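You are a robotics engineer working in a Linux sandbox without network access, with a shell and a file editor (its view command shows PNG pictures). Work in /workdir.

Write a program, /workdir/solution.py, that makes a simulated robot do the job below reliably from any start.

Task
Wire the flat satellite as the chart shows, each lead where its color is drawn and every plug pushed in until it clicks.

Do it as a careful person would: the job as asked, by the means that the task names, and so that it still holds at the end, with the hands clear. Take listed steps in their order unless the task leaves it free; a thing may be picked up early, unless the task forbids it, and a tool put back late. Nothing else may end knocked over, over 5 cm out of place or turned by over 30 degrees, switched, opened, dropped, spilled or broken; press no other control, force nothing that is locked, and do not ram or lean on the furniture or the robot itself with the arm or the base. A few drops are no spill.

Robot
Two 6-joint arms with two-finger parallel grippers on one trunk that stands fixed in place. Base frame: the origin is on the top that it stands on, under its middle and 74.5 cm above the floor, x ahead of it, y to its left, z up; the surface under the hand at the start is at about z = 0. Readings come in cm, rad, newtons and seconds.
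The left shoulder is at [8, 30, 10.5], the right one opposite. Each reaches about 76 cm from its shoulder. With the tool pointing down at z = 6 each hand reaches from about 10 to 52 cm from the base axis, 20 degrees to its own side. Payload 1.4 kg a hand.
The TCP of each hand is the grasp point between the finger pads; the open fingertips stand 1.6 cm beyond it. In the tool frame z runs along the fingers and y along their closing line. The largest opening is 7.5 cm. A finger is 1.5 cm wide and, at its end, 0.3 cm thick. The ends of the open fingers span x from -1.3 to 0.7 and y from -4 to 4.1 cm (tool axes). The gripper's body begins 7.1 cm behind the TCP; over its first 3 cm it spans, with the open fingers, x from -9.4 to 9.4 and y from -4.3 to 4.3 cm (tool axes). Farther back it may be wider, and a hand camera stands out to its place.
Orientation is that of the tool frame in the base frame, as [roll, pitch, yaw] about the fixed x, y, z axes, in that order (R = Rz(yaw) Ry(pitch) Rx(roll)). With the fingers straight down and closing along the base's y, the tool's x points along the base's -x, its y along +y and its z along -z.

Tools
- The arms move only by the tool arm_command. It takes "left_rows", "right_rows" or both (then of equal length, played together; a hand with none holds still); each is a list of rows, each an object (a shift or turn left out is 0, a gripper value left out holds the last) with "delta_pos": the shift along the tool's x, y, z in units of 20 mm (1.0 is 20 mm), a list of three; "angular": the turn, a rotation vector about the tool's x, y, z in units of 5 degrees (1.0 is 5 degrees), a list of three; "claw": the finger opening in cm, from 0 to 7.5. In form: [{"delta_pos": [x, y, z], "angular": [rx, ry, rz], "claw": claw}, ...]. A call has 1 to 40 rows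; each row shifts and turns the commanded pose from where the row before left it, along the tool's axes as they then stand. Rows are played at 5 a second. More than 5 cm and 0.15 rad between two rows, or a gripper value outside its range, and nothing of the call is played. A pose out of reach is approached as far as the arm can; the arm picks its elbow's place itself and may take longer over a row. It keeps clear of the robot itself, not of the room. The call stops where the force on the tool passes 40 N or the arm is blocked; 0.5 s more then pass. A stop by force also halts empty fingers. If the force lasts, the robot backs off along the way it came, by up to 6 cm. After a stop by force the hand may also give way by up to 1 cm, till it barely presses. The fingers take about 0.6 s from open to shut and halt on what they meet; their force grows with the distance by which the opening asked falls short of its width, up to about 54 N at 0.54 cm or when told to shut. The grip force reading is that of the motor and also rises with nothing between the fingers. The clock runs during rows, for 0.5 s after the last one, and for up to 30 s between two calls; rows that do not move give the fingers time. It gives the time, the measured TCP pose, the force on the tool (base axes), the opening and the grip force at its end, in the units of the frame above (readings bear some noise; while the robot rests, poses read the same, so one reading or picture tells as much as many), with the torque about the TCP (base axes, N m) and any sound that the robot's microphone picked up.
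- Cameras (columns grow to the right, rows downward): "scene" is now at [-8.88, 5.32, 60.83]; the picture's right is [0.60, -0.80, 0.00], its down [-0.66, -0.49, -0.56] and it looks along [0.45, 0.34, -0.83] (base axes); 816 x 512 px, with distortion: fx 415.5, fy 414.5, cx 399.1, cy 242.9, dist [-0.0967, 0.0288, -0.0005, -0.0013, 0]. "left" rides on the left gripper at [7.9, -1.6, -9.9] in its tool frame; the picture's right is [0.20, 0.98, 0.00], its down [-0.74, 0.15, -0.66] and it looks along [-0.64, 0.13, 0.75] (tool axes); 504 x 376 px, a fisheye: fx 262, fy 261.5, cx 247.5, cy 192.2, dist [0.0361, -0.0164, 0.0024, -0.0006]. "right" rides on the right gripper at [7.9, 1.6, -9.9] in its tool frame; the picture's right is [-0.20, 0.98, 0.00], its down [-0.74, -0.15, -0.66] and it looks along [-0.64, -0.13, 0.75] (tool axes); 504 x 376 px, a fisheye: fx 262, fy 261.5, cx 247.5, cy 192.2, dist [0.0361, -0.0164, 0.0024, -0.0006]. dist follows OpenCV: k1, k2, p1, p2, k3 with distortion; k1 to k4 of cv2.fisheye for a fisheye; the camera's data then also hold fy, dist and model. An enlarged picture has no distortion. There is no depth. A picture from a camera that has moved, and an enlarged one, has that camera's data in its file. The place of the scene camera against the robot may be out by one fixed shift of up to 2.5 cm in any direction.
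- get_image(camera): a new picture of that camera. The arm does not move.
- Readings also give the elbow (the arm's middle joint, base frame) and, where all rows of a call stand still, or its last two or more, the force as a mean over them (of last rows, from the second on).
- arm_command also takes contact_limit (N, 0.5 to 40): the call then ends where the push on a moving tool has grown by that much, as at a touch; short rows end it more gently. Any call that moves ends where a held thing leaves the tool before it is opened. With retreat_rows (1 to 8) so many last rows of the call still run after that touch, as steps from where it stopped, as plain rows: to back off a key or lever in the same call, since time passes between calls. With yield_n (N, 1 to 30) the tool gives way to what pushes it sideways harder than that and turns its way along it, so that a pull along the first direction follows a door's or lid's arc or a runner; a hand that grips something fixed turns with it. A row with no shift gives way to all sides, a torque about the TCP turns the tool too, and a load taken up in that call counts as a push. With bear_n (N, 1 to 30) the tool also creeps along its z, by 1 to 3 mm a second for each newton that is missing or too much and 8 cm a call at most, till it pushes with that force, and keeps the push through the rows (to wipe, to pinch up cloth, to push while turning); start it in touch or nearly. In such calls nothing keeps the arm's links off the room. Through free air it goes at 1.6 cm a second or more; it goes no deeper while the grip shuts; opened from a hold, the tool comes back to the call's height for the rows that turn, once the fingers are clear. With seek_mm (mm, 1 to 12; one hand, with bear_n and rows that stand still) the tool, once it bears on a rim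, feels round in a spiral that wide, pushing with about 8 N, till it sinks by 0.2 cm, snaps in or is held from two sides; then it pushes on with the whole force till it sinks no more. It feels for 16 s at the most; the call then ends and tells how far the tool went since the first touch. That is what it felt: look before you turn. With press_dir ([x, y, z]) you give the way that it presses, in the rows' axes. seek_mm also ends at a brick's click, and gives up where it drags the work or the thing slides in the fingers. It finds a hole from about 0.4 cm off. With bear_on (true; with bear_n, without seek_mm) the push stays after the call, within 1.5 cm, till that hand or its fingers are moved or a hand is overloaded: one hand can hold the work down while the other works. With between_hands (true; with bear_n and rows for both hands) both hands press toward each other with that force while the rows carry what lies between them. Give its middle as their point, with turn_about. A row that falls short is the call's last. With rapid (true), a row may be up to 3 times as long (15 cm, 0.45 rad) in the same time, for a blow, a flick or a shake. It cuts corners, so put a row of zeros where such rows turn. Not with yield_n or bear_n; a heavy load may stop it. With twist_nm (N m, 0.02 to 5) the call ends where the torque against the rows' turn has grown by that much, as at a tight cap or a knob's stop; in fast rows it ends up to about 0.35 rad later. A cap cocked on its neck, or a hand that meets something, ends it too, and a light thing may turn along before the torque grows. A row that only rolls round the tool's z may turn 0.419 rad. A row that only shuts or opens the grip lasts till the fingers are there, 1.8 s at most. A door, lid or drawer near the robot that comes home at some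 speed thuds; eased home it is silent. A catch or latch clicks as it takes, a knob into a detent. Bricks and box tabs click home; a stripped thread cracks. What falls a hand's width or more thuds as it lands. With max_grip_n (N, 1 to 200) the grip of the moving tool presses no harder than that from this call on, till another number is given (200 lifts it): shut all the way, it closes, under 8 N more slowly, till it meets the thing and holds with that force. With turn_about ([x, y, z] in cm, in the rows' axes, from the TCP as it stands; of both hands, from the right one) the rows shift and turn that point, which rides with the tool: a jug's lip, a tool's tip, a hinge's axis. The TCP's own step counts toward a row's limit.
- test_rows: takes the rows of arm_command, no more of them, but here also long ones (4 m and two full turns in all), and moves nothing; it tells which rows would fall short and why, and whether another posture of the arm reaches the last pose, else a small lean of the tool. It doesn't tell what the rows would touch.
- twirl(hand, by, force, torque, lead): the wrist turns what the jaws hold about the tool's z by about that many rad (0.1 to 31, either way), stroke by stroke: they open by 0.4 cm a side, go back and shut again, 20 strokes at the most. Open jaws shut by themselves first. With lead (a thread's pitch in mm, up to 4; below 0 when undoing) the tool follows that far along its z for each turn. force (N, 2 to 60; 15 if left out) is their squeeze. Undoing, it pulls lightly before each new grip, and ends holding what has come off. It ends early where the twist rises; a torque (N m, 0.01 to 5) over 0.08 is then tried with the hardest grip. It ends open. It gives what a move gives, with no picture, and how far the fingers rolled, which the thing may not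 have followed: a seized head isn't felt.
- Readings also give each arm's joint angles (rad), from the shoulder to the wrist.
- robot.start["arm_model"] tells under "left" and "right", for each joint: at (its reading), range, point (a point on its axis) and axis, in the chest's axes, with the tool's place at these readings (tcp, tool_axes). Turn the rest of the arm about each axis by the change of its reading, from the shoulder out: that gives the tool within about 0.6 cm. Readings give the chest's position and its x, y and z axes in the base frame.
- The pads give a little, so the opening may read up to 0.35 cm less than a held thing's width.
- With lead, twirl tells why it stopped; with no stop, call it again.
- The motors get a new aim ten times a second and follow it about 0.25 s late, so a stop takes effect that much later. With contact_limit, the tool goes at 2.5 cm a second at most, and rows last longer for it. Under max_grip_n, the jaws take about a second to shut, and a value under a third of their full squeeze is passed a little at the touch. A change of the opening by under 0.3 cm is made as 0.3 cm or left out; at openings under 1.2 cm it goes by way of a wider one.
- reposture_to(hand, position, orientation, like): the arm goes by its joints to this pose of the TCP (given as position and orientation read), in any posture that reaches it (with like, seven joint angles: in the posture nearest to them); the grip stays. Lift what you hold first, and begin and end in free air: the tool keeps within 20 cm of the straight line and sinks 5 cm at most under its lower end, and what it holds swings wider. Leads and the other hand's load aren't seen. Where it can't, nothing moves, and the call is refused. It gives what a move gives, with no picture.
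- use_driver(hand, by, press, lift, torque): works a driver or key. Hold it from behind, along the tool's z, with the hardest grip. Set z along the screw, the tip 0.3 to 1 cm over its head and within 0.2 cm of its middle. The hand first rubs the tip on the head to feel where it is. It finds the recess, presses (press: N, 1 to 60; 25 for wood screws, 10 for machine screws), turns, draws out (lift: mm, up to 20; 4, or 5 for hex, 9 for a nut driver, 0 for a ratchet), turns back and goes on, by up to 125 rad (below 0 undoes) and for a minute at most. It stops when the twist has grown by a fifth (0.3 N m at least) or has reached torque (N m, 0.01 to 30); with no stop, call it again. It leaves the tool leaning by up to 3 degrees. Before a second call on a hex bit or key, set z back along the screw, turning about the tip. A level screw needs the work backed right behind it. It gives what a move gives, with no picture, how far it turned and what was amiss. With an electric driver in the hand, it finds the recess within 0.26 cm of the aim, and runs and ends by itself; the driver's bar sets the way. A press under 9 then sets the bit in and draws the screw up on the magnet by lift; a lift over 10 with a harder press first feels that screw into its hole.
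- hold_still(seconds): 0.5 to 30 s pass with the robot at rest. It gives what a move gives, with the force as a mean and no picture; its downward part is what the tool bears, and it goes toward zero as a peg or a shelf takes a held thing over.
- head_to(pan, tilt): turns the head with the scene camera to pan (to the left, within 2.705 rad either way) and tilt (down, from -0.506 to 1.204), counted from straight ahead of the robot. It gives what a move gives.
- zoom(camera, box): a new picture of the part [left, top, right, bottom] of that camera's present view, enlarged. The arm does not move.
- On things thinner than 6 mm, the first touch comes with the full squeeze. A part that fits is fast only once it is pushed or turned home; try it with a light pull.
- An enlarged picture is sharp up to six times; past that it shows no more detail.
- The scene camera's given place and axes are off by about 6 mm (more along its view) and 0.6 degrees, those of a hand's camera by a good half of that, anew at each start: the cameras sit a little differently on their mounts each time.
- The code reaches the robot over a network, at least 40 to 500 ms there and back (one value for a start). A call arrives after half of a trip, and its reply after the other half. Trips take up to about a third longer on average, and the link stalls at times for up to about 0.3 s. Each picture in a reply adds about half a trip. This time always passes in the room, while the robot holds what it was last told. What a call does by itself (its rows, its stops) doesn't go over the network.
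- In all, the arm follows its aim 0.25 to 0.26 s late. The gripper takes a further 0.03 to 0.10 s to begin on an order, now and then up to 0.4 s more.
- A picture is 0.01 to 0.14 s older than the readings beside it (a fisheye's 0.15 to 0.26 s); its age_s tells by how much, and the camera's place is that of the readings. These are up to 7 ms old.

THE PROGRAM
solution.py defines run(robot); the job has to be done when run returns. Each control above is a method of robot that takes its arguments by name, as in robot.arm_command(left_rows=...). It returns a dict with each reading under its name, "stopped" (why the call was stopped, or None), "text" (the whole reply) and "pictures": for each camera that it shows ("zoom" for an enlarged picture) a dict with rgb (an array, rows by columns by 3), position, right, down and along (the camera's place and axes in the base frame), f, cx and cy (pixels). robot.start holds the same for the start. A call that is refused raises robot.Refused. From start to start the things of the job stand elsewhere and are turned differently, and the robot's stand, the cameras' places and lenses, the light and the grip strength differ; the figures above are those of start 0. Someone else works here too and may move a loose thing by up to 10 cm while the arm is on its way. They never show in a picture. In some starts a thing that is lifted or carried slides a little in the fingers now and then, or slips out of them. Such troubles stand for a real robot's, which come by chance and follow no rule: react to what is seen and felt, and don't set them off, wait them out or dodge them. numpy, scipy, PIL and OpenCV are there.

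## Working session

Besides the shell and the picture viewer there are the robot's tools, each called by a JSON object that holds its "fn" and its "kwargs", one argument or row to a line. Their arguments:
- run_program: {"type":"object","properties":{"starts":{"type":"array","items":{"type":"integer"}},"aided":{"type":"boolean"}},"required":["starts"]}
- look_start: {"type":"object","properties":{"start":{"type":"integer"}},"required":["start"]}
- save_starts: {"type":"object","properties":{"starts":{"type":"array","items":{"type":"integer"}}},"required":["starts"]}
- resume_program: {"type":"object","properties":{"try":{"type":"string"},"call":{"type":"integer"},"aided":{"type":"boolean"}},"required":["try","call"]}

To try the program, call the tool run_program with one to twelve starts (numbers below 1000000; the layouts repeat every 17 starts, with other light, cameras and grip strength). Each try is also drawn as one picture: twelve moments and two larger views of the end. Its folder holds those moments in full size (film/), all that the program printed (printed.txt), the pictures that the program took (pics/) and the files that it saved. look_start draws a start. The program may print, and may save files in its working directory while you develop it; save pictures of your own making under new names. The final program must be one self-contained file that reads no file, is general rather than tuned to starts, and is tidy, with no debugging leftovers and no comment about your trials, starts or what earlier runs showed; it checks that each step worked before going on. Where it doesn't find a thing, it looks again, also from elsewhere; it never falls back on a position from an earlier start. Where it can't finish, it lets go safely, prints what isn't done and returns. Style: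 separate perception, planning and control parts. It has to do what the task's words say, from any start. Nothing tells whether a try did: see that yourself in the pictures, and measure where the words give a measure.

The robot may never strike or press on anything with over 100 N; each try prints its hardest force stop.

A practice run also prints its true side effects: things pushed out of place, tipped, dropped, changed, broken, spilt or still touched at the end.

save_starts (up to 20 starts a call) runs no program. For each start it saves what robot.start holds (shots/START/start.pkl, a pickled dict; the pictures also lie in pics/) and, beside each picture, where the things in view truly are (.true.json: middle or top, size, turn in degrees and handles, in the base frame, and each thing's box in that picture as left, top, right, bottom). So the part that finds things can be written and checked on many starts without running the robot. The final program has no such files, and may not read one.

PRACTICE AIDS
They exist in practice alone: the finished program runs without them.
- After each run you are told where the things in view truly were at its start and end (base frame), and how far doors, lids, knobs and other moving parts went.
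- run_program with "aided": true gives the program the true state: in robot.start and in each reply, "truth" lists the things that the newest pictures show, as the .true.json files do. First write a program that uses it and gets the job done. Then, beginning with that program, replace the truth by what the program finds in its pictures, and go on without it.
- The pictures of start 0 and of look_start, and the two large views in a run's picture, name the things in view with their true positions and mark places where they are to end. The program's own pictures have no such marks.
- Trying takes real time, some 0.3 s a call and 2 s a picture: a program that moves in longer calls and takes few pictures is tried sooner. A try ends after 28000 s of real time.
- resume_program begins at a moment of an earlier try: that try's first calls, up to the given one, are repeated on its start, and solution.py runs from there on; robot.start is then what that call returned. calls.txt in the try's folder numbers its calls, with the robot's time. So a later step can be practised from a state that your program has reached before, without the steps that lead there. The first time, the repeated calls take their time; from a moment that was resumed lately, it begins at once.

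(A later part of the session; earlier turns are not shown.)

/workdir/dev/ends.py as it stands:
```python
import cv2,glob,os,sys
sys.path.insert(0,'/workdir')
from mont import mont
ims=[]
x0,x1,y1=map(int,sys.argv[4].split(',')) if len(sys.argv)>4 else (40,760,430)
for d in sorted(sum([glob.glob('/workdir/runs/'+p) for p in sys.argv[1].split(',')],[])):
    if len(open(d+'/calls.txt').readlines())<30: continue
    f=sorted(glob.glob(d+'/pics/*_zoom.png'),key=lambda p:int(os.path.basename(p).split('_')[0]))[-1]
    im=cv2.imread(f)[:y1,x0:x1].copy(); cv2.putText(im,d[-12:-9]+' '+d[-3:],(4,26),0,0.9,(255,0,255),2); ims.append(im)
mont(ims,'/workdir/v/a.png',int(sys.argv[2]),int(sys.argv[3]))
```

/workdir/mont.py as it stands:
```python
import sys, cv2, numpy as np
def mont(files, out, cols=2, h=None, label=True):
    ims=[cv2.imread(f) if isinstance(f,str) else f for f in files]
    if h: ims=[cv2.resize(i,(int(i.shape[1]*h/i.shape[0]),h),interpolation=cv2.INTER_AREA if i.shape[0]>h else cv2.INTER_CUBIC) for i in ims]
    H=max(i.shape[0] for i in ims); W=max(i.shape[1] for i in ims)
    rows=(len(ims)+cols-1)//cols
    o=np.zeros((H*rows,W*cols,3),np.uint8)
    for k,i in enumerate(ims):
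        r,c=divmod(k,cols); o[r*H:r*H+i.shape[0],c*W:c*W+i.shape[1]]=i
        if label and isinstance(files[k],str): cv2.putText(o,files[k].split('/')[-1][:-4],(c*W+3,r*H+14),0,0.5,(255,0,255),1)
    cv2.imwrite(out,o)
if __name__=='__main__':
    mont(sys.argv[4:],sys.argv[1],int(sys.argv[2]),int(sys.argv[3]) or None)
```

{"fn": "run_program", "kwargs": {
  "starts": [212,213,214,215,216,217,218,219,220,221,222,223],
  "aided": true
}}

```text
start 212: the program ran to its end; ended at 970 s after 516 calls; force stops 0; side effects: none; picture: runs/031_start212/film.png
truly, at the start (base frame, cm): red lead middle [37.7, 44.2, 0.3]; red plug middle [28.3, 47.9, 0.8], turned -99.0 degrees; red plug middle [27.6, 43.7, 0.8], turned -99.0 degrees; orange lead middle [49.1, 52.0, 0.3]; orange plug middle [41.8, 59.0, 0.8], turned -121.0 degrees; orange plug middle [39.6, 55.4, 0.8], turned -121.0 degrees; yellow lead middle [31.3, 58.6, 0.3]; yellow plug middle [21.7, 61.8, 0.8], turned -96.0 degrees; yellow plug middle [21.2, 57.6, 0.8], turned -96.0 degrees; blue lead middle [49.8, -13.7, 0.3]; blue plug middle [39.8, -12.6, 0.8], turned -84.0 degrees; blue plug middle [40.2, -16.8, 0.8], turned -84.0 degrees; green lead middle [27.4, -2.9, 0.3]; green plug middle [17.6, 0.0, 0.8], turned -94.0 degrees; green plug middle [17.3, -4.2, 0.8], turned -94.0 degrees; heater collar middle [35.5, 103.0, 1.4], turned -90.0 degrees
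truly, at the end (base frame, cm): red lead middle [40.8, 38.3, 11.8]; red plug middle [33.4, 33.5, 4.9], turned -120.0 degrees; red plug middle [45.0, 35.0, 4.9], turned -79.0 degrees; orange lead middle [44.0, 26.0, 8.6]; orange plug middle [45.0, 30.0, 4.9], turned -129.0 degrees; orange plug middle [33.4, 24.5, 4.9], turned -89.0 degrees; yellow lead middle [48.8, 18.2, 5.9]; yellow plug middle [44.9, 15.3, 4.9], turned -151.0 degrees; yellow plug middle [45.0, 25.0, 4.9], turned -84.0 degrees; blue lead middle [39.6, 10.9, 6.2]; blue plug middle [45.0, 9.7, 4.9], turned -83.0 degrees; blue plug middle [33.3, 19.5, 4.9], turned -99.0 degrees; green lead middle [38.4, 10.0, 10.8]; green plug middle [33.4, 6.0, 4.9], turned -126.0 degrees; green plug middle [33.4, 14.5, 4.9], turned -39.0 degrees
With the blue lead: the plug does not turn upright in this grip.
With the blue lead: the plug does not turn upright in this grip.
All leads are plugged in.
END seated 10 real 1954

start 213: the program ran to its end; ended at 921 s after 510 calls; force stops 0; side effects: none; picture: runs/031_start213/film.png
truly, at the start (base frame, cm): red lead middle [32.6, 49.6, 0.5]; red plug middle [22.5, 48.8, 0.8], turned -74.0 degrees; red plug middle [23.7, 44.7, 0.7], turned -73.0 degrees; orange lead middle [23.8, 50.0, 0.3]; orange plug middle [13.7, 51.3, 0.8], turned -85.0 degrees; orange plug middle [14.1, 47.1, 0.8], turned -85.0 degrees; yellow lead middle [23.3, 59.6, 0.3]; yellow plug middle [13.2, 59.7, 0.8], turned -79.0 degrees; yellow plug middle [14.1, 55.6, 0.8], turned -79.0 degrees; blue lead middle [31.6, -23.0, 0.3]; blue plug middle [23.1, -17.5, 0.8], turned -111.0 degrees; blue plug middle [21.6, -21.4, 0.8], turned -111.0 degrees; green lead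 middle [19.4, -0.6, 0.3]; green plug middle [9.1, -0.1, 0.8], turned -55.0 degrees; green plug middle [11.5, -3.5, 0.8], turned -55.0 degrees; wiring chart middle [50.5, 20.2, 13.3], turned -90.0 degrees
truly, at the end (base frame, cm): red lead middle [30.4, 37.7, 10.8]; red plug middle [23.3, 33.4, 4.9], turned 179.0 degrees; red plug middle [35.0, 35.0, 4.9], turned -91.0 degrees; orange lead middle [34.2, 25.8, 9.0]; orange plug middle [35.0, 30.0, 4.9], turned -110.0 degrees; orange plug middle [23.4, 24.5, 4.9], turned -85.0 degrees; yellow lead middle [37.5, 16.0, 7.1]; yellow plug middle [35.0, 15.3, 4.9], turned -136.0 degrees; yellow plug middle [35.0, 25.0, 4.9], turned -83.0 degrees; blue lead middle [32.0, 16.8, 11.7]; blue plug middle [35.0, 9.7, 4.9], turned -88.0 degrees; blue plug middle [23.4, 19.5, 4.9], turned -36.0 degrees; green lead middle [27.4, 10.6, 7.8]; green plug middle [23.4, 6.0, 4.9], turned -113.0 degrees; green plug middle [23.4, 14.5, 4.9], turned -94.0 degrees
All leads are plugged in.
END seated 10 real 1886

start 214: the program ran to its end; ended at 1271 s after 610 calls; force stops 1, the hardest at 40 N; side effects: none; picture: runs/031_start214/film.png
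truly, at the start (base frame, cm): red lead middle [24.6, 39.5, 0.3]; orange lead middle [26.0, 54.5, 0.3]; orange plug middle [15.9, 55.3, 0.8], turned -83.0 degrees; orange plug middle [16.5, 51.1, 0.8], turned -83.0 degrees; yellow lead middle [40.9, 67.2, 0.3]; yellow plug middle [31.6, 71.1, 0.8], turned -100.0 degrees; yellow plug middle [30.8, 67.0, 0.8], turned -100.0 degrees; blue lead middle [48.2, -21.1, 0.3]; blue plug middle [40.5, -14.6, 0.8], turned -118.0 degrees; blue plug middle [38.5, -18.3, 0.8], turned -118.0 degrees; green lead middle [31.7, -7.2, 0.3]; green plug middle [24.0, -0.7, 0.8], turned -118.0 degrees; green plug middle [22.0, -4.4, 0.8], turned -118.0 degrees; wiring chart middle [61.5, 19.7, 13.3], turned -94.0 degrees
truly, at the end (base frame, cm): red lead middle [41.1, 37.2, 5.3]; red plug middle [45.0, 34.9, 4.9], turned -79.0 degrees; red plug middle [33.4, 33.5, 4.9], turned -161.0 degrees; orange lead middle [44.1, 25.9, 9.3]; orange plug middle [45.0, 30.0, 4.9], turned -112.0 degrees; orange plug middle [33.4, 24.5, 4.9], turned -78.0 degrees; yellow lead middle [48.1, 17.4, 5.5]; yellow plug middle [45.0, 15.3, 4.9], turned -138.0 degrees; yellow plug middle [45.0, 25.0, 4.9], turned -84.0 degrees; blue lead middle [40.5, 10.9, 6.6]; blue plug middle [45.0, 9.7, 4.9], turned -79.0 degrees; blue plug middle [33.3, 19.5, 4.9], turned -50.0 degrees; green lead middle [38.5, 9.4, 7.2]; green plug middle [33.4, 14.5, 4.9], turned -134.0 degrees; green plug middle [33.4, 6.0, 4.9], turned -104.0 degrees
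With the orange lead: the left arm stopped in row 1 (left hand): the force on the tool passed its limit at 40 
With the red lead: the plug does not turn upright in this grip.
With the red lead: the fingers missed the plug.
With the red lead: the left arm fell short.
All leads are plugged in.
END seated 10 real 2337

start 215: the program ran to its end; ended at 875 s after 490 calls; force stops 0; side effects: none; picture: runs/031_start215/film.png
truly, at the start (base frame, cm): red lead middle [25.5, 38.9, 0.7]; red plug middle [17.5, 40.2, 0.8], turned -116.0 degrees; red plug middle [15.6, 36.4, 0.8], turned -116.0 degrees; orange lead middle [44.9, 52.1, 0.3]; orange plug middle [37.1, 58.6, 0.8], turned -118.0 degrees; orange plug middle [35.2, 54.9, 0.8], turned -118.0 degrees; yellow lead middle [33.7, 61.7, 0.3]; yellow plug middle [24.9, 64.5, 0.8], turned -112.0 degrees; yellow plug middle [23.4, 60.6, 0.8], turned -112.0 degrees; blue lead middle [19.9, -16.4, 0.3]; blue plug middle [12.0, -10.1, 0.8], turned -117.0 degrees; blue plug middle [10.1, -13.8, 0.8], turned -117.0 degrees; green lead middle [28.5, -3.0, 0.3]; green plug middle [18.3, -4.6, 0.8], turned -63.0 degrees; green plug middle [20.2, -8.4, 0.8], turned -63.0 degrees; heater collar middle [30.5, 103.0, 1.4], turned -90.0 degrees
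truly, at the end (base frame, cm): red lead middle [33.3, 38.4, 5.7]; red plug middle [28.3, 33.5, 4.9], turned -36.0 degrees; red plug middle [40.0, 35.0, 4.9], turned -70.0 degrees; orange lead middle [39.3, 26.1, 8.6]; orange plug middle [40.0, 30.0, 4.9], turned -109.0 degrees; orange plug middle [28.4, 24.5, 4.9], turned -73.0 degrees; yellow lead middle [44.8, 18.9, 7.4]; yellow plug middle [40.0, 15.3, 4.9], turned 178.0 degrees; yellow plug middle [40.0, 25.0, 4.9], turned -106.0 degrees; blue lead middle [35.2, 11.2, 6.8]; blue plug middle [40.0, 9.7, 4.9], turned -94.0 degrees; blue plug middle [28.4, 19.5, 4.9], turned -57.0 degrees; green lead middle [33.7, 10.3, 10.1]; green plug middle [28.4, 6.0, 4.9], turned -109.0 degrees; green plug middle [28.4, 14.5, 4.9], turned -54.0 degrees
With the red lead: the plug does not turn upright in this grip.
All leads are plugged in.
END seated 10 real 1777

start 216: the program ran to its end; ended at 989 s after 548 calls; force stops 0; side effects: none; picture: runs/031_start216/film.png
truly, at the start (base frame, cm): red lead middle [40.4, 44.7, 0.3]; red plug middle [30.9, 48.0, 0.8], turned -97.0 degrees; red plug middle [30.3, 43.9, 0.8], turned -97.0 degrees; orange lead middle [22.7, 55.6, 0.3]; orange plug middle [13.0, 58.5, 0.8], turned -95.0 degrees; orange plug middle [12.7, 54.3, 0.8], turned -95.0 degrees; yellow lead middle [33.6, 68.2, 0.3]; yellow plug middle [23.5, 67.5, 0.8], turned -74.0 degrees; yellow plug middle [24.7, 63.4, 0.8], turned -74.0 degrees; blue lead middle [20.7, -10.6, 0.3]; blue plug middle [12.5, -4.7, 0.8], turned -113.0 degrees; blue plug middle [10.8, -8.6, 0.8], turned -114.0 degrees; green lead middle [29.2, -8.1, 0.4]; green plug middle [19.8, -4.3, 0.8], turned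 -100.0 degrees; green plug middle [19.1, -8.5, 0.8], turned -99.0 degrees; wiring chart middle [51.7, 10.9, 13.3], turned -94.0 degrees
truly, at the end (base frame, cm): red lead middle [30.3, 37.8, 12.5]; red plug middle [23.4, 33.4, 4.9], turned -88.0 degrees; red plug middle [35.0, 35.0, 4.9], turned -102.0 degrees; orange lead middle [34.0, 25.9, 8.9]; orange plug middle [35.0, 30.0, 4.9], turned -132.0 degrees; orange plug middle [23.5, 24.4, 4.9], turned -75.0 degrees; yellow lead middle [38.0, 16.8, 5.7]; yellow plug middle [35.0, 15.3, 4.9], turned -114.0 degrees; yellow plug middle [35.0, 25.0, 4.9], turned -105.0 degrees; blue lead middle [30.3, 11.3, 6.6]; blue plug middle [35.0, 9.7, 4.9], turned -84.0 degrees; blue plug middle [23.4, 19.5, 4.9], turned -41.0 degrees; green lead middle [28.8, 10.3, 9.8]; green plug middle [23.4, 6.0, 4.9], turned -114.0 degrees; green plug middle [23.4, 14.5, 4.9], turned -31.0 degrees
All leads are plugged in.
END seated 10 real 1959

start 217: the program ran to its end; ended at 819 s after 445 calls; force stops 0; side effects: none; picture: runs/031_start217/film.png
truly, at the start (base frame, cm): red lead middle [24.3, 50.3, 0.4]; red plug middle [14.6, 47.7, 0.7], turned -65.0 degrees; red plug middle [16.5, 43.8, 0.7], turned -65.0 degrees; orange lead middle [26.9, 51.6, 0.5]; orange plug middle [18.0, 56.3, 0.7], turned -106.0 degrees; orange plug middle [16.6, 52.0, 0.7], turned -102.0 degrees; yellow lead middle [43.8, 63.8, 0.3]; yellow plug middle [34.3, 67.1, 0.8], turned -97.0 degrees; yellow plug middle [33.8, 63.0, 0.8], turned -97.0 degrees; blue lead middle [45.1, -11.1, 0.3]; blue plug middle [36.1, -5.9, 0.8], turned -96.0 degrees; blue plug middle [35.7, -10.1, 0.8], turned -96.0 degrees; green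 lead middle [25.7, -4.8, 0.3]; green plug middle [15.6, -4.0, 0.8], turned -83.0 degrees; green plug middle [16.1, -8.2, 0.8], turned -83.0 degrees; wiring chart middle [56.9, 11.1, 13.3], turned -87.0 degrees
truly, at the end (base frame, cm): red lead middle [36.5, 39.0, 9.4]; red plug middle [28.4, 33.5, 4.9], turned -126.0 degrees; red plug middle [40.0, 35.0, 4.9], turned -101.0 degrees; orange lead middle [37.7, 22.9, 9.6]; orange plug middle [40.0, 30.0, 4.9], turned -110.0 degrees; orange plug middle [28.4, 24.5, 4.9], turned -101.0 degrees; yellow lead middle [42.8, 16.7, 5.8]; yellow plug middle [40.0, 15.3, 4.9], turned -115.0 degrees; yellow plug middle [40.0, 25.0, 4.9], turned -83.0 degrees; blue lead middle [33.7, 10.5, 9.5]; blue plug middle [40.0, 9.7, 4.9], turned -106.0 degrees; blue plug middle [28.4, 19.5, 4.9], turned -51.0 degrees; green lead middle [33.4, 10.0, 10.8]; green plug middle [28.4, 6.0, 4.9], turned -109.0 degrees; green plug middle [28.4, 14.5, 4.9], turned -51.0 degrees
All leads are plugged in.
END seated 10 real 1717

start 218: the program ran to its end; ended at 1088 s after 550 calls; force stops 0; side effects: none; picture: runs/031_start218/film.png
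truly, at the start (base frame, cm): red lead middle [36.2, 45.8, 0.3]; red plug middle [26.3, 47.2, 0.8], turned -86.0 degrees; red plug middle [26.6, 43.0, 0.8], turned -86.0 degrees; orange lead middle [20.0, 44.7, 0.4]; orange plug middle [13.6, 43.7, 0.8], turned -113.0 degrees; orange plug middle [12.0, 39.8, 0.8], turned -113.0 degrees; yellow lead middle [18.4, 51.9, 0.3]; yellow plug middle [8.3, 52.5, 0.8], turned -81.0 degrees; yellow plug middle [9.0, 48.4, 0.8], turned -81.0 degrees; blue lead middle [33.4, -24.0, 0.3]; blue plug middle [24.8, -18.8, 0.8], turned -110.0 degrees; blue plug middle [23.4, -22.7, 0.8], turned -110.0 degrees; green lead middle [18.6, -1.4, 0.5]; green plug middle [11.1, 5.6, 0.8], turned -118.0 degrees; green plug middle [9.1, 1.9, 0.8], turned -118.0 degrees; heater collar middle [25.5, 103.0, 1.4], turned -90.0 degrees
truly, at the end (base frame, cm): red lead middle [30.3, 32.4, 13.4]; red plug middle [23.4, 33.4, 4.9], turned -158.0 degrees; red plug middle [35.0, 35.0, 4.9], turned -69.0 degrees; orange lead middle [29.3, 31.5, 6.1]; orange plug middle [23.4, 24.5, 4.9], turned -68.0 degrees; orange plug middle [35.0, 30.0, 4.9], turned -104.0 degrees; yellow lead middle [39.8, 19.5, 7.7]; yellow plug middle [35.0, 25.0, 4.9], turned -82.0 degrees; yellow plug middle [35.0, 15.3, 4.9], turned -66.0 degrees; blue lead middle [31.5, 16.8, 10.0]; blue plug middle [35.0, 9.7, 4.9], turned 1.0 degrees; blue plug middle [23.3, 19.6, 4.9], turned 7.0 degrees; green lead middle [26.9, 10.3, 12.7]; green plug middle [23.4, 6.0, 4.9], turned -135.0 degrees; green plug middle [23.4, 14.5, 4.9], turned -71.0 degrees
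With the blue lead: the plug does not turn upright in this grip.
With the blue lead: the plug does not turn upright in this grip.
With the orange lead: the left arm fell short.
With the orange lead: the plug does not turn upright in this grip.
All leads are plugged in.
END seated 10 real 2130

start 219: the program ran to its end; ended at 1097 s after 582 calls; force stops 0; side effects: none; picture: runs/031_start219/film.png
truly, at the start (base frame, cm): red lead middle [30.2, 36.9, 2.8]; red plug middle [21.2, 39.9, 0.7], turned -93.0 degrees; red plug middle [20.9, 35.6, 0.8], turned -93.0 degrees; orange lead middle [42.9, 47.5, 0.3]; orange plug middle [36.6, 55.5, 0.8], turned -129.0 degrees; orange plug middle [33.9, 52.2, 0.8], turned -129.0 degrees; yellow lead middle [41.5, 62.8, 0.3]; yellow plug middle [31.4, 62.2, 0.8], turned -98.0 degrees; blue lead middle [25.1, -14.0, 0.3]; blue plug middle [16.4, -9.0, 0.8], turned -108.0 degrees; blue plug middle [15.1, -12.9, 0.8], turned -108.0 degrees; green lead middle [30.8, -3.8, 0.3]; green plug middle [22.0, 1.1, 0.8], turned -107.0 degrees; green plug middle [20.7, -2.9, 0.8], turned -107.0 degrees
truly, at the end (base frame, cm): red lead middle [41.7, 38.4, 7.0]; red plug middle [45.0, 34.9, 5.0], turned -78.0 degrees; red plug middle [33.4, 33.5, 4.9], turned -137.0 degrees; orange lead middle [42.2, 24.2, 11.4]; orange plug middle [33.4, 24.5, 4.9], turned -111.0 degrees; orange plug middle [45.0, 30.0, 4.9], turned 114.0 degrees; yellow lead middle [47.9, 16.9, 5.5]; yellow plug middle [45.0, 15.3, 4.9], turned -136.0 degrees; yellow plug middle [45.0, 25.0, 4.9], turned -83.0 degrees; blue lead middle [38.8, 10.7, 6.1]; blue plug middle [45.0, 9.7, 4.9], turned -102.0 degrees; blue plug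 middle [33.4, 19.5, 4.9], turned -105.0 degrees; green lead middle [38.1, 10.3, 11.5]; green plug middle [33.4, 6.0, 4.9], turned -127.0 degrees; green plug middle [33.4, 14.5, 4.9], turned -40.0 degrees
With the blue lead: the plug does not turn upright in this grip.
With the orange lead: the plug does not turn upright in this grip.
With the orange lead: the left arm stopped in row 6 (left hand): the held thing left the tool; the commanded p
With the red lead: the fingers missed the plug.
All leads are plugged in.
END seated 10 real 2251

start 220: the program ran to its end; ended at 900 s after 457 calls; force stops 0; side effects: none; picture: runs/031_start220/film.png
truly, at the start (base frame, cm): red lead middle [28.3, 49.5, 0.3]; red plug middle [18.9, 45.8, 0.8], turned -56.0 degrees; red plug middle [21.2, 42.3, 0.8], turned -56.0 degrees; orange lead middle [28.7, 59.0, 0.3]; orange plug middle [19.4, 55.0, 0.8], turned -54.0 degrees; orange plug middle [21.9, 51.6, 0.8], turned -54.0 degrees; yellow lead middle [38.6, 72.1, 0.3]; yellow plug middle [28.5, 71.3, 0.8], turned -73.0 degrees; yellow plug middle [29.7, 67.3, 0.8], turned -73.0 degrees; blue lead middle [20.9, -6.9, 0.3]; blue plug middle [10.9, -8.7, 0.8], turned -68.0 degrees; blue plug middle [12.5, -12.6, 0.8], turned -68.0 degrees; green lead middle [21.9, -1.6, 0.5]; green plug middle [14.8, 5.7, 0.8], turned -120.0 degrees; green plug middle [12.7, 2.1, 0.8], turned -120.0 degrees; wiring chart middle [57.5, 22.4, 13.3], turned -89.0 degrees
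truly, at the end (base frame, cm): red lead middle [36.6, 38.8, 9.0]; red plug middle [28.4, 33.5, 4.9], turned -141.0 degrees; red plug middle [40.0, 35.0, 4.9], turned -101.0 degrees; orange lead middle [39.3, 25.9, 8.1]; orange plug middle [40.0, 30.0, 4.9], turned -178.0 degrees; orange plug middle [28.4, 24.5, 4.9], turned -77.0 degrees; yellow lead middle [42.9, 16.9, 5.7]; yellow plug middle [40.1, 15.3, 4.9], turned -114.0 degrees; yellow plug middle [40.0, 25.0, 4.9], turned -83.0 degrees; blue lead middle [35.8, 11.1, 6.5]; blue plug middle [40.0, 9.7, 4.9], turned -84.0 degrees; blue plug middle [28.3, 19.5, 4.9], turned -5.0 degrees; green lead middle [33.1, 10.2, 11.6]; green plug middle [28.4, 6.0, 4.9], turned -108.0 degrees; green plug middle [28.4, 14.5, 4.9], turned -55.0 degrees
With the blue lead: the plug does not turn upright in this grip.
All leads are plugged in.
END seated 10 real 1799

start 221: the program ran to its end; ended at 984 s after 523 calls; force stops 0; side effects: none; picture: runs/031_start221/film.png
truly, at the start (base frame, cm): red lead middle [23.2, 46.8, 0.5]; red plug middle [13.0, 46.2, 0.7], turned -74.0 degrees; orange lead middle [25.8, 48.6, 0.4]; orange plug middle [17.7, 55.0, 0.8], turned -115.0 degrees; orange plug middle [16.3, 51.0, 0.8], turned -119.0 degrees; yellow lead middle [16.1, 63.6, 0.3]; yellow plug middle [6.8, 59.7, 0.8], turned -55.0 degrees; yellow plug middle [9.2, 56.2, 0.8], turned -55.0 degrees; blue lead middle [34.5, -13.8, 0.3]; blue plug middle [24.5, -12.9, 0.8], turned -83.0 degrees; blue plug middle [24.9, -17.0, 0.8], turned -83.0 degrees; green lead middle [24.6, -6.9, 0.3]; green plug middle [14.4, -6.7, 0.8], turned -79.0 degrees; green plug middle [15.2, -10.8, 0.8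], turned -79.0 degrees; wiring chart middle [50.8, 19.3, 13.3], turned -91.0 degrees
truly, at the end (base frame, cm): red lead middle [30.9, 37.4, 5.5]; red plug middle [35.0, 35.0, 4.9], turned 112.0 degrees; red plug middle [23.4, 33.5, 4.9], turned -47.0 degrees; orange lead middle [31.9, 24.9, 12.5]; orange plug middle [23.4, 24.6, 4.9], turned -91.0 degrees; orange plug middle [35.0, 30.0, 4.9], turned 50.0 degrees; yellow lead middle [37.0, 15.9, 7.2]; yellow plug middle [35.0, 25.0, 4.9], turned -83.0 degrees; yellow plug middle [35.0, 15.3, 4.9], turned 90.0 degrees; blue lead middle [29.6, 10.5, 8.4]; blue plug middle [35.0, 9.7, 4.9], turned -117.0 degrees; blue plug middle [23.4, 19.5, 4.9], turned -18.0 degrees; green lead middle [28.6, 9.3, 8.8]; green plug middle [23.4, 14.5, 4.9], turned -94.0 degrees; green plug middle [23.4, 6.0, 4.9], turned -136.0 degrees
With the red lead: the fingers missed the plug.
With the red lead: the red plug is not where it was seen.
All leads are plugged in.
END seated 10 real 1997

start 222: the program ran to its end; ended at 1160 s after 671 calls; force stops 2, the hardest at 40 N; side effects: none; picture: runs/031_start222/film.png
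truly, at the start (base frame, cm): red lead middle [23.8, 35.5, 0.6]; red plug middle [14.6, 34.1, 0.8], turned -69.0 degrees; red plug middle [16.1, 30.2, 0.8], turned -69.0 degrees; orange lead middle [44.0, 49.2, 0.3]; orange plug middle [35.5, 54.6, 0.8], turned -110.0 degrees; orange plug middle [34.1, 50.6, 0.8], turned -110.0 degrees; yellow lead middle [36.7, 65.8, 0.3]; yellow plug middle [27.3, 69.4, 0.8], turned -99.0 degrees; yellow plug middle [26.7, 65.2, 0.8], turned -99.0 degrees; blue lead middle [47.1, -11.6, 0.3]; blue plug middle [37.5, -14.6, 0.8], turned -61.0 degrees; blue plug middle [39.6, -18.3, 0.8], turned -61.0 degrees; green lead middle [30.2, -10.0, 0.3]; green plug middle [23.3, -2.6, 0.8], turned -125.0 degrees; green plug middle [20.9, -6.1, 0.8], turned -125.0 degrees
truly, at the end (base frame, cm): red lead middle [41.5, 38.1, 8.5]; red plug middle [45.0, 35.0, 4.9], turned -51.0 degrees; red plug middle [33.4, 33.5, 4.9], turned -2.0 degrees; orange lead middle [41.1, 26.7, 13.0]; orange plug middle [33.4, 24.5, 4.9], turned -81.0 degrees; orange plug middle [45.0, 30.0, 4.9], turned 27.0 degrees; yellow lead middle [48.3, 17.6, 5.3]; yellow plug middle [45.0, 15.3, 4.9], turned -133.0 degrees; yellow plug middle [44.9, 25.0, 4.9], turned -85.0 degrees; blue lead middle [40.1, 11.1, 6.8]; blue plug middle [45.0, 9.7, 4.9], turned -52.0 degrees; blue plug middle [33.4, 19.5, 4.9], turned -95.0 degrees; green lead middle [38.6, 10.1, 10.9]; green plug middle [33.4, 6.0, 4.9], turned -103.0 degrees; green plug middle [33.4, 14.5, 4.9], turned -40.0 degrees
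With the yellow lead: the plug does not turn upright in this grip.
With the blue lead: the plug does not turn upright in this grip.
With the blue lead: the fingers did not get down to the plug.
With the blue lead: the plug does not turn upright in this grip.
With the orange lead: the orange plug is not where it was seen.
With the orange lead: the plug is not plain to see in the fingers.
With the orange lead: the left arm stopped in row 4 (left hand): the force on the tool passed its limit at 40 
With the red lead: the plug does not turn upright in this grip.
All leads are plugged in.
END seated 10 real 2313

start 223: the program ran to its end; ended at 913 s after 504 calls; force stops 0; side effects: none; picture: runs/031_start223/film.png
truly, at the start (base frame, cm): red lead middle [26.0, 38.9, 0.5]; red plug middle [16.9, 35.3, 0.8], turned -64.0 degrees; red plug middle [18.8, 31.5, 0.8], turned -64.0 degrees; orange lead middle [28.3, 42.7, 0.6]; orange plug middle [20.8, 49.3, 0.8], turned -123.0 degrees; orange plug middle [18.5, 45.8, 0.8], turned -123.0 degrees; yellow lead middle [48.4, 75.8, 0.3]; yellow plug middle [39.4, 71.2, 0.8], turned -51.0 degrees; yellow plug middle [42.0, 68.0, 0.8], turned -51.0 degrees; blue lead middle [24.9, -16.5, 0.3]; blue plug middle [16.6, -10.8, 0.8], turned -113.0 degrees; blue plug middle [15.0, -14.6, 0.8], turned -113.0 degrees; green lead middle [29.4, -0.1, 0.5]; green plug middle [21.1, 6.2, 0.8], turned -109.0 degrees; green plug middle [19.8, 2.2, 0.8], turned -109.0 degrees; heater collar middle [35.5, 103.0, 1.4], turned -90.0 degrees
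truly, at the end (base frame, cm): red lead middle [40.0, 35.1, 5.0]; red plug middle [33.4, 33.5, 4.9], turned 108.0 degrees; red plug middle [45.0, 35.0, 4.9], turned -102.0 degrees; orange lead middle [42.8, 23.2, 9.9]; orange plug middle [45.0, 30.0, 4.9], turned -145.0 degrees; orange plug middle [33.4, 24.5, 4.9], turned -84.0 degrees; yellow lead middle [48.0, 17.2, 5.5]; yellow plug middle [45.0, 15.3, 4.9], turned -160.0 degrees; yellow plug middle [45.0, 25.0, 4.9], turned -83.0 degrees; blue lead middle [39.6, 10.7, 7.0]; blue plug middle [45.0, 9.7, 4.9], turned -84.0 degrees; blue plug middle [33.4, 19.5, 4.9], turned -116.0 degrees; green lead middle [38.0, 10.3, 11.4]; green plug middle [33.4, 6.0, 4.9], turned -126.0 degrees; green plug middle [33.4, 14.5, 4.9], turned -45.0 degrees
With the red lead: the red plug is not under the fingers.
All leads are plugged in.
END seated 10 real 1944
```

```bash
cd /workdir && python3 dev/ends.py '031_*' 3 400; for s in 214 222; do echo == $s; grep -B9 -A2 "force on the tool passed" runs/031_start$s/log.txt | grep -v "^With" | cut -c1-210; done; grep -H "heard" runs/031*/log.txt | cut -c1-120
```

```text
== 214
771s #371 sight 70 [-0.02  0.22 -0.2 ] [ 0.5   0.59 -0.14]
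771s #371 offsets [ 0.03  0.08 -0.02  1.75 -1.31 -0.7 ] [32.8 19.2  3.6]
771s #371 hand sees orange [32.6  41.94  0.77] yaw 134 s0.51 TRUE [33.4, 41.9, 1.1] yaw -241 tilt 74; 
771s #371 grasp left (True, 0, 0, 0, 0) [32.6  41.94  0.77]
776s #373 sight 84 [-0.17  0.02 -0.1 ] [ 0.81  0.61 -0.27]
776s #373 offsets [ 0.04  0.07 -0.03  1.76 -1.34 -0.69] [32.79 19.19  3.6 ]
776s #373 hand sees orange [32.62 41.72  0.97] yaw 125 s0.54 TRUE [33.4, 41.9, 1.1] yaw -241 tilt 74; 
780s #375 refine [32.73 41.68  0.92] d [ 0.11 -0.04 -0.05] yaw 124 rise -12 [1.   0.29 1.  ]  TRUE [33.4, 41.9, 1.1] yaw -241 tilt 74
786s #378 down err [0.33 0.39 0.18] held [ 0.67 -0.53  1.17] th 78 F [-1.5, 1.9, 10.0]
   #379 ['stopped in row 1 (left hand): the force on the tool passed its limit at 40 N (the readings are from after the stop); the commanded pose is now the measured one']
789s #380 lay [34.48 44.97  1.94] 138.12696409849391
800s #385 ========= orange ['POWER A'] real 1502
== 222
303s #173 sight 40 [ 0.09 -0.15  0.09] [-0.35 -0.04 -0.08]
303s #174 held [0.42 0.05 1.03] th 29.5 [0.91 0.43 1.  ] w 1.36 at [46.92  9.42  7.23] tilt 0 TRUE [45.0, 10.0, 7.2] yaw -136 tilt 1
306s #175 aim [-0.02  0.02  0.09]
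306s #175 before push  TRUE [45.0, 9.7, 6.4] yaw -136 tilt 1
308s #176  push [ 0.02  0.04 -0.07] F [-1.4, 1.8, 1.5] 0.0 
310s #177  push [ 0.03  0.05 -0.19] F [-3.3, 2.3, 2.6] 2.0 
312s #178  push [-0.03  0.06 -0.34] F [0.7, -0.2, 6.4] 5.0 
313s #179  push [-0.07  0.07 -0.56] F [-1.0, 1.3, 8.5] 8.0 
315s #180  push [-0.14  0.09 -0.72] F [0.3, 0.1, 13.7] 12.0 
   #181 ['stopped in row 5 (left hand): the force on the tool passed its limit at 40 N (the readings are from after the stop); the commanded pose is now the measured one']
316s #181  push [ 0.03  0.11 -1.05] F [-0.4, -0.7, 0.1] 16.0 snap
The blue plug clicked into RADIO LINK.
--
794s #465 lay [30.96 45.12  4.07] 149.1311068770361
806s #470 ========= orange ['POWER A'] real 1686
809s #472 sight 108 [-0.09  0.15 -0.21] [-0.55  0.33  0.29]
809s #472 hand sees orange [31.65 40.    0.59] yaw -172 s0.34 TRUE [30.1, 40.3, 0.9] yaw 1 tilt 83; 
809s #472 grasp left (True, -0.1, 0, 0, -0.35) [31.65 40.    0.59]
812s #474 sight 57 [-0.1   0.05 -0.17] [-0.24  0.73 -0.31]
812s #474 offsets [ 0.11  0.06 -0.65 -3.51  0.29  5.07] [35.31 19.23  3.6 ]
812s #474 hand sees orange [31.7  40.    0.68] yaw -172 s0.49 TRUE [30.1, 40.3, 0.9] yaw 1 tilt 83; 
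814s #476 refine [31.7  40.07  0.77] d [0.   0.07 0.1 ] yaw -172 rise -2 [0.98 0.4  0.99]  TRUE [30.1, 40.3, 0.9] yaw 1 tilt 83
   #479 ['stopped in row 4 (left hand): the force on the tool passed its limit at 40 N (the readings are from after the stop); the commanded pose is now the measured one']
820s #480 ========= orange ['POWER A'] real 1708
823s #482 sight 109 [-0.05  0.15 -0.19] [-0.56  0.49  0.15]
```

View /workdir/v/a.png

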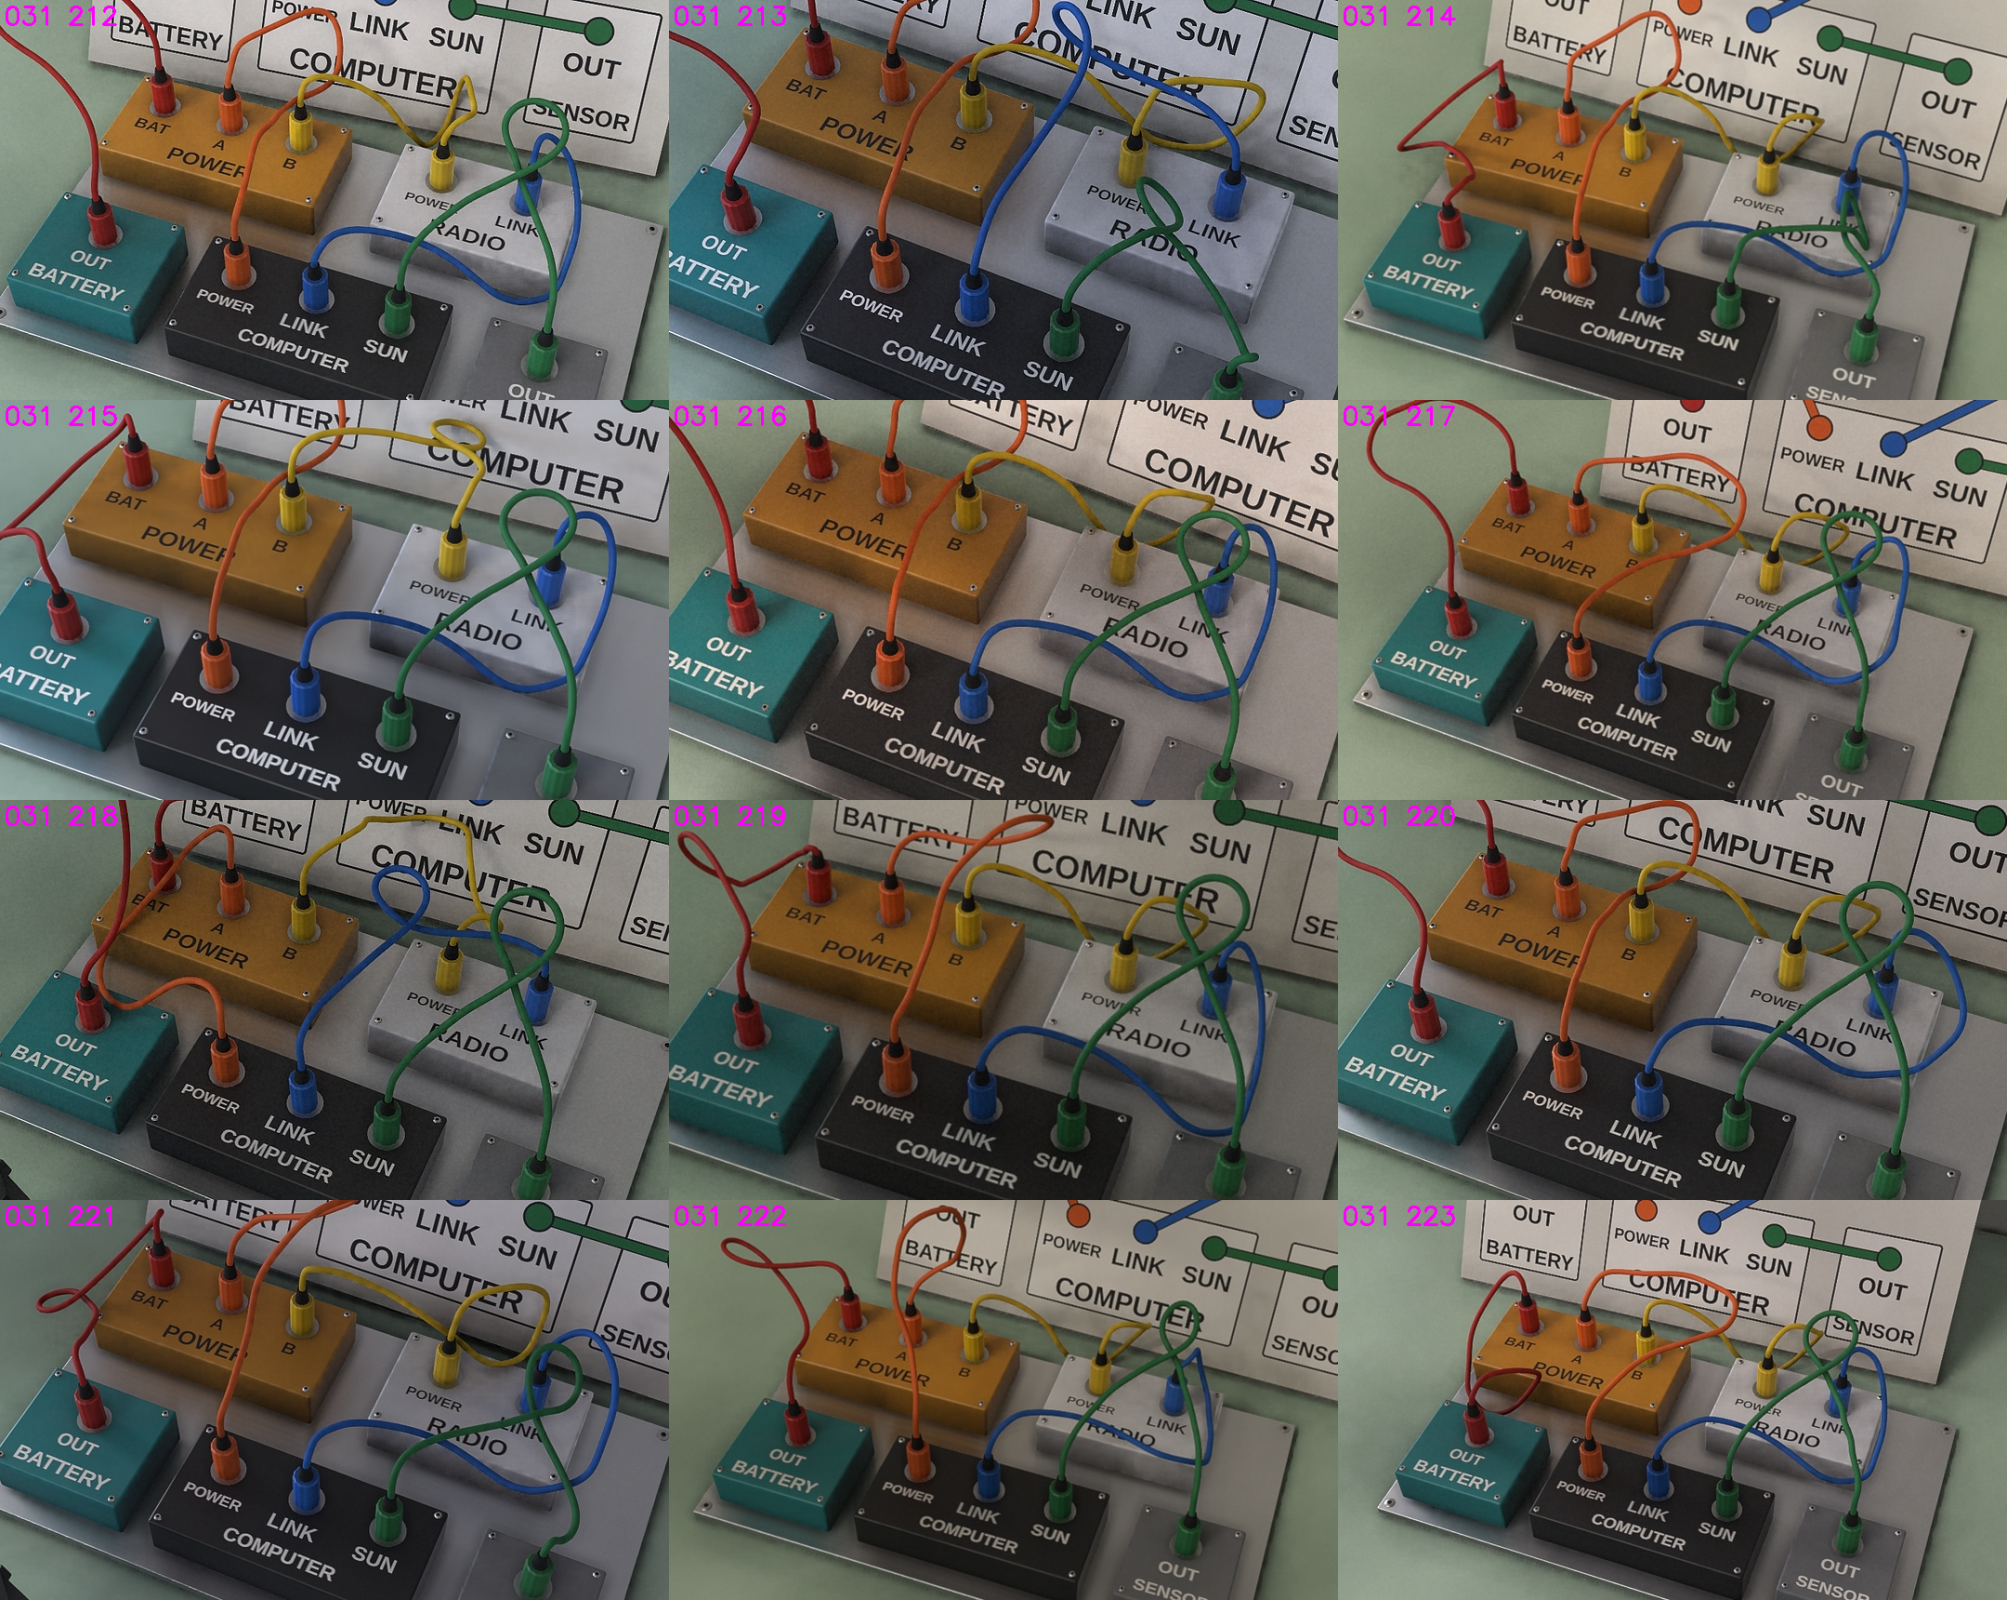

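```bash
cd /workdir && f() { grep -v -E " sight | offsets | aim | tip err" runs/031_start$1/log.txt | sed -n "/$2/,/$3/p" | cut -c1-175; }; f 219 "========= red" "END" | head -90; grep -B8 "held thing left" runs/031_start219/log.txt | grep -v -E " sight | offsets " | cut -c1-170 | head -12
```

```text
908s #480 ========= red ['POWER BAT', 'BATTERY OUT'] real 1915
912s #482 hand sees red [25.17 41.11  0.61] yaw -153 s0.45 TRUE [25.4, 40.7, 0.8] yaw -156 tilt 90; [20.47 42.5   0.62] yaw -165 s0.40 TRUE [20.7, 42.1, 0.8] yaw -167 tilt 90;
912s #482 grasp left (True, -0.1, 0, 0, 0) [25.17 41.11  0.61]
916s #484 hand sees red [25.26 41.23  0.51] yaw -155 s0.61 TRUE [25.4, 40.7, 0.8] yaw -156 tilt 90; [20.5  42.52  0.78] yaw -166 s0.61 TRUE [20.7, 42.1, 0.8] yaw -167 tilt 90;
919s #486 refine [25.27 41.28  0.55] d [0.   0.05 0.03] yaw -155 rise 2 [1.   0.26 0.88]  TRUE [25.4, 40.7, 0.8] yaw -156 tilt 90
924s #489 down err [0.14 0.13 0.46] held [ 0.99 -0.06  1.42] th 86 F [2.7, -0.7, 17.3]
930s #492 wall (0.5, 18.2, 1.8207963267948966, 0.62)
934s #494 held [1.14 0.16 1.33] th 94.1 [1.   0.63 0.66] w 1.33 at [33.15 41.06  6.93] tilt 65 TRUE [33.2, 40.6, 7.0] yaw -72 tilt 63
949s #503 held [0.49 0.14 2.14] th 24.7 [0.97 0.63 0.8 ] w 1.33 at [33.76 39.89  7.6 ] tilt 7 TRUE [33.8, 39.3, 7.7] yaw -68 tilt 8
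949s #503 yaw POWER BAT -0.0
955s #506 held [0.53 0.08 2.06] th 24.2 [0.98 0.56 0.8 ] w 1.33 at [45.17 35.56  8.57] tilt 1 TRUE [44.9, 35.1, 8.6] yaw -170 tilt 1
958s #509 held [0.51 0.04 2.03] th 24.2 [0.96 0.59 1.  ] w 1.33 at [45.37 35.45  7.05] tilt 1 TRUE [45.2, 35.0, 7.1] yaw -172 tilt 0
962s #510 before push  TRUE [45.0, 35.0, 6.2] yaw -171 tilt 1
964s #511  push [-0.01 -0.   -0.04] F [1.0, 1.3, 2.3] 0.0 
965s #512  push [-0.03  0.01 -0.17] F [-1.3, 0.2, 2.9] 2.0 
967s #513  push [-0.05  0.02 -0.3 ] F [-2.1, 0.1, 6.3] 5.0 
969s #514  push [-0.1   0.05 -0.53] F [1.6, -0.8, 10.0] 8.0 
971s #515  push [-0.15  0.03 -0.7 ] F [0.6, 1.2, 13.8] 12.0 
973s #516  push [-0.27  0.01 -1.2 ] F [-1.5, 0.8, 15.6] 16.0 snap
The red plug clicked into POWER BAT.
979s #519 ========= red ['BATTERY OUT'] real 2048
983s #521 hand sees red [47.51 43.14  0.56] yaw 137 s0.21 TRUE [47.2, 42.1, 1.2] yaw -242 tilt 68; 
983s #521 grasp left (True, 0.15, -0.33, 0.18, 0) [47.51 43.14  0.56]
988s #523 hand sees red [47.52 42.4   0.84] yaw 116 s0.39 TRUE [47.2, 42.1, 1.2] yaw -242 tilt 68; 
991s #525 hand sees red [47.46 42.34  0.73] yaw 116 s0.49 TRUE [47.2, 42.1, 1.2] yaw -242 tilt 69; 
994s #527 refine [47.36 42.71  0.75] d [-0.1   0.37  0.02] yaw 107 rise -13 [1.   0.33 1.  ]  TRUE [47.1, 42.5, 1.0] yaw -253 tilt 76
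1001s #531 down err [-0.09 -0.25  0.62] held [ 1.17 -0.37  1.37] th 90 F [-0.8, 2.8, 18.8]
With the red lead: the fingers missed the plug.
   RAISED #534 red plug [44.8, 34.8, 5.0]
1009s #535 ========= red ['BATTERY OUT'] real 2099
1013s #537 hand sees red [47.72 44.08  0.55] yaw 86 s0.50 TRUE [47.5, 43.4, 0.9] yaw 76 tilt 85; 
1013s #537 grasp left (True, 0.15, 0, 0, 0) [47.72 44.08  0.55]
1020s #539 hand sees red [47.56 43.69  0.61] yaw 84 s0.48 TRUE [47.5, 43.4, 0.9] yaw 76 tilt 85; 
1022s #541 refine [47.67 43.56  0.67] d [ 0.11 -0.13  0.07] yaw 84 rise -3 [1.   0.39 1.  ]  TRUE [47.5, 43.4, 0.9] yaw 76 tilt 85
1028s #545 down err [ 0.29 -0.19  0.23] held [ 1.05 -0.33  0.93] th 96 F [5.2, 2.3, 7.9]
1032s #547 wall (-3.5, 18.2, 1.3207963267948966, 0.62)
1040s #549 held [1.41 0.28 1.12] th 99.9 [0.87 0.78 0.4 ] w 1.33 at [30.7  41.32  6.7 ] tilt 65 TRUE [30.6, 40.7, 6.9] yaw -149 tilt 64
1057s #560 held [0.59 0.13 1.92] th 19.1 [0.94 0.52 0.8 ] w 1.33 at [30.92 39.95  7.85] tilt 1 TRUE [30.9, 39.4, 7.9] yaw -156 tilt 2
1057s #560 yaw BATTERY OUT 5.0
1062s #563 held [0.63 0.07 1.89] th 19.0 [1.   0.45 0.8 ] w 1.33 at [33.56 33.87  8.05] tilt 0 TRUE [33.4, 33.5, 8.1] yaw -226 tilt 1
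1066s #566 held [0.59 0.08 1.98] th 20.0 [1.   0.54 0.8 ] w 1.33 at [33.73 33.93  6.65] tilt 1 TRUE [33.5, 33.5, 6.8] yaw -227 tilt 1
1075s #569 before push  TRUE [33.4, 33.5, 6.4] yaw -227 tilt 1
1077s #570  push [-0.01  0.04 -0.07] F [0.3, 0.6, 1.7] 0.0 
1078s #571  push [-0.01  0.01 -0.22] F [-0.8, -0.1, 3.0] 2.0 
1080s #572  push [-0.05  0.03 -0.32] F [-1.4, 1.3, 4.4] 5.0 
1082s #573  push [-0.07  0.01 -0.58] F [-2.1, 1.9, 7.3] 8.0 
1083s #574  push [-0.12  0.11 -0.74] F [1.9, 0.0, 14.5] 12.0 
1085s #575  push [-0.15  0.03 -1.18] F [1.7, 1.2, 16.3] 16.0 snap
The red plug clicked into BATTERY OUT.
1097s #582 inspect {'POWER B': np.float64(-0.01), 'RADIO POWER': np.float64(0.05), 'RADIO LINK': np.float64(-0.05), 'COMPUTER LINK': np.float64(-0.01), 'SENSOR OUT': np.float6
All leads are plugged in.



END seated 10 real 2251
797s #420 hand sees orange [29.09 45.64  0.52] yaw 157 s0.58 TRUE [29.0, 45.2, 0.8] yaw -23 tilt 90; [38.17 36.91  1.14] yaw 65 s0.14 TRUE [29.0, 45.2, 0.8] yaw -23 tilt 
800s #422 refine [29.04 45.61  0.74] d [-0.05 -0.03  0.22] yaw 157 rise 3 [0.98 0.24 0.75]  TRUE [29.0, 45.2, 0.8] yaw -23 tilt 90
806s #425 down err [0.21 0.03 0.33] held [ 0.99 -0.14  1.25] th 88 F [3.4, -0.9, 13.9]
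811s #428 wall (-3.5, 18.2, 1.3207963267948966, 0.62)
816s #430 held [1.31 0.09 1.32] th 92.9 [0.97 0.68 0.86] w 1.33 at [30.91 41.26  6.93] tilt 63 TRUE [30.8, 40.8, 7.1] yaw 67 tilt 60
825s #435  tip err [-0.17  0.31 -0.41] lag [-0.1 -0.2 -0.4  1.  -1.1 -0.2] w 1.44
827s #436  tip err [-0.15  0.45  0.02] lag [ 0.1 -0.  -0.7  1.5 -2.4  0.1] w 1.44
   #437 ['stopped in row 6 (left hand): the held thing left the tool; the commanded pose is now the measured one']
With the orange lead: the left arm stopped in row 6 (left hand): the held thing left the tool; the commanded pose is now the measured one.
```

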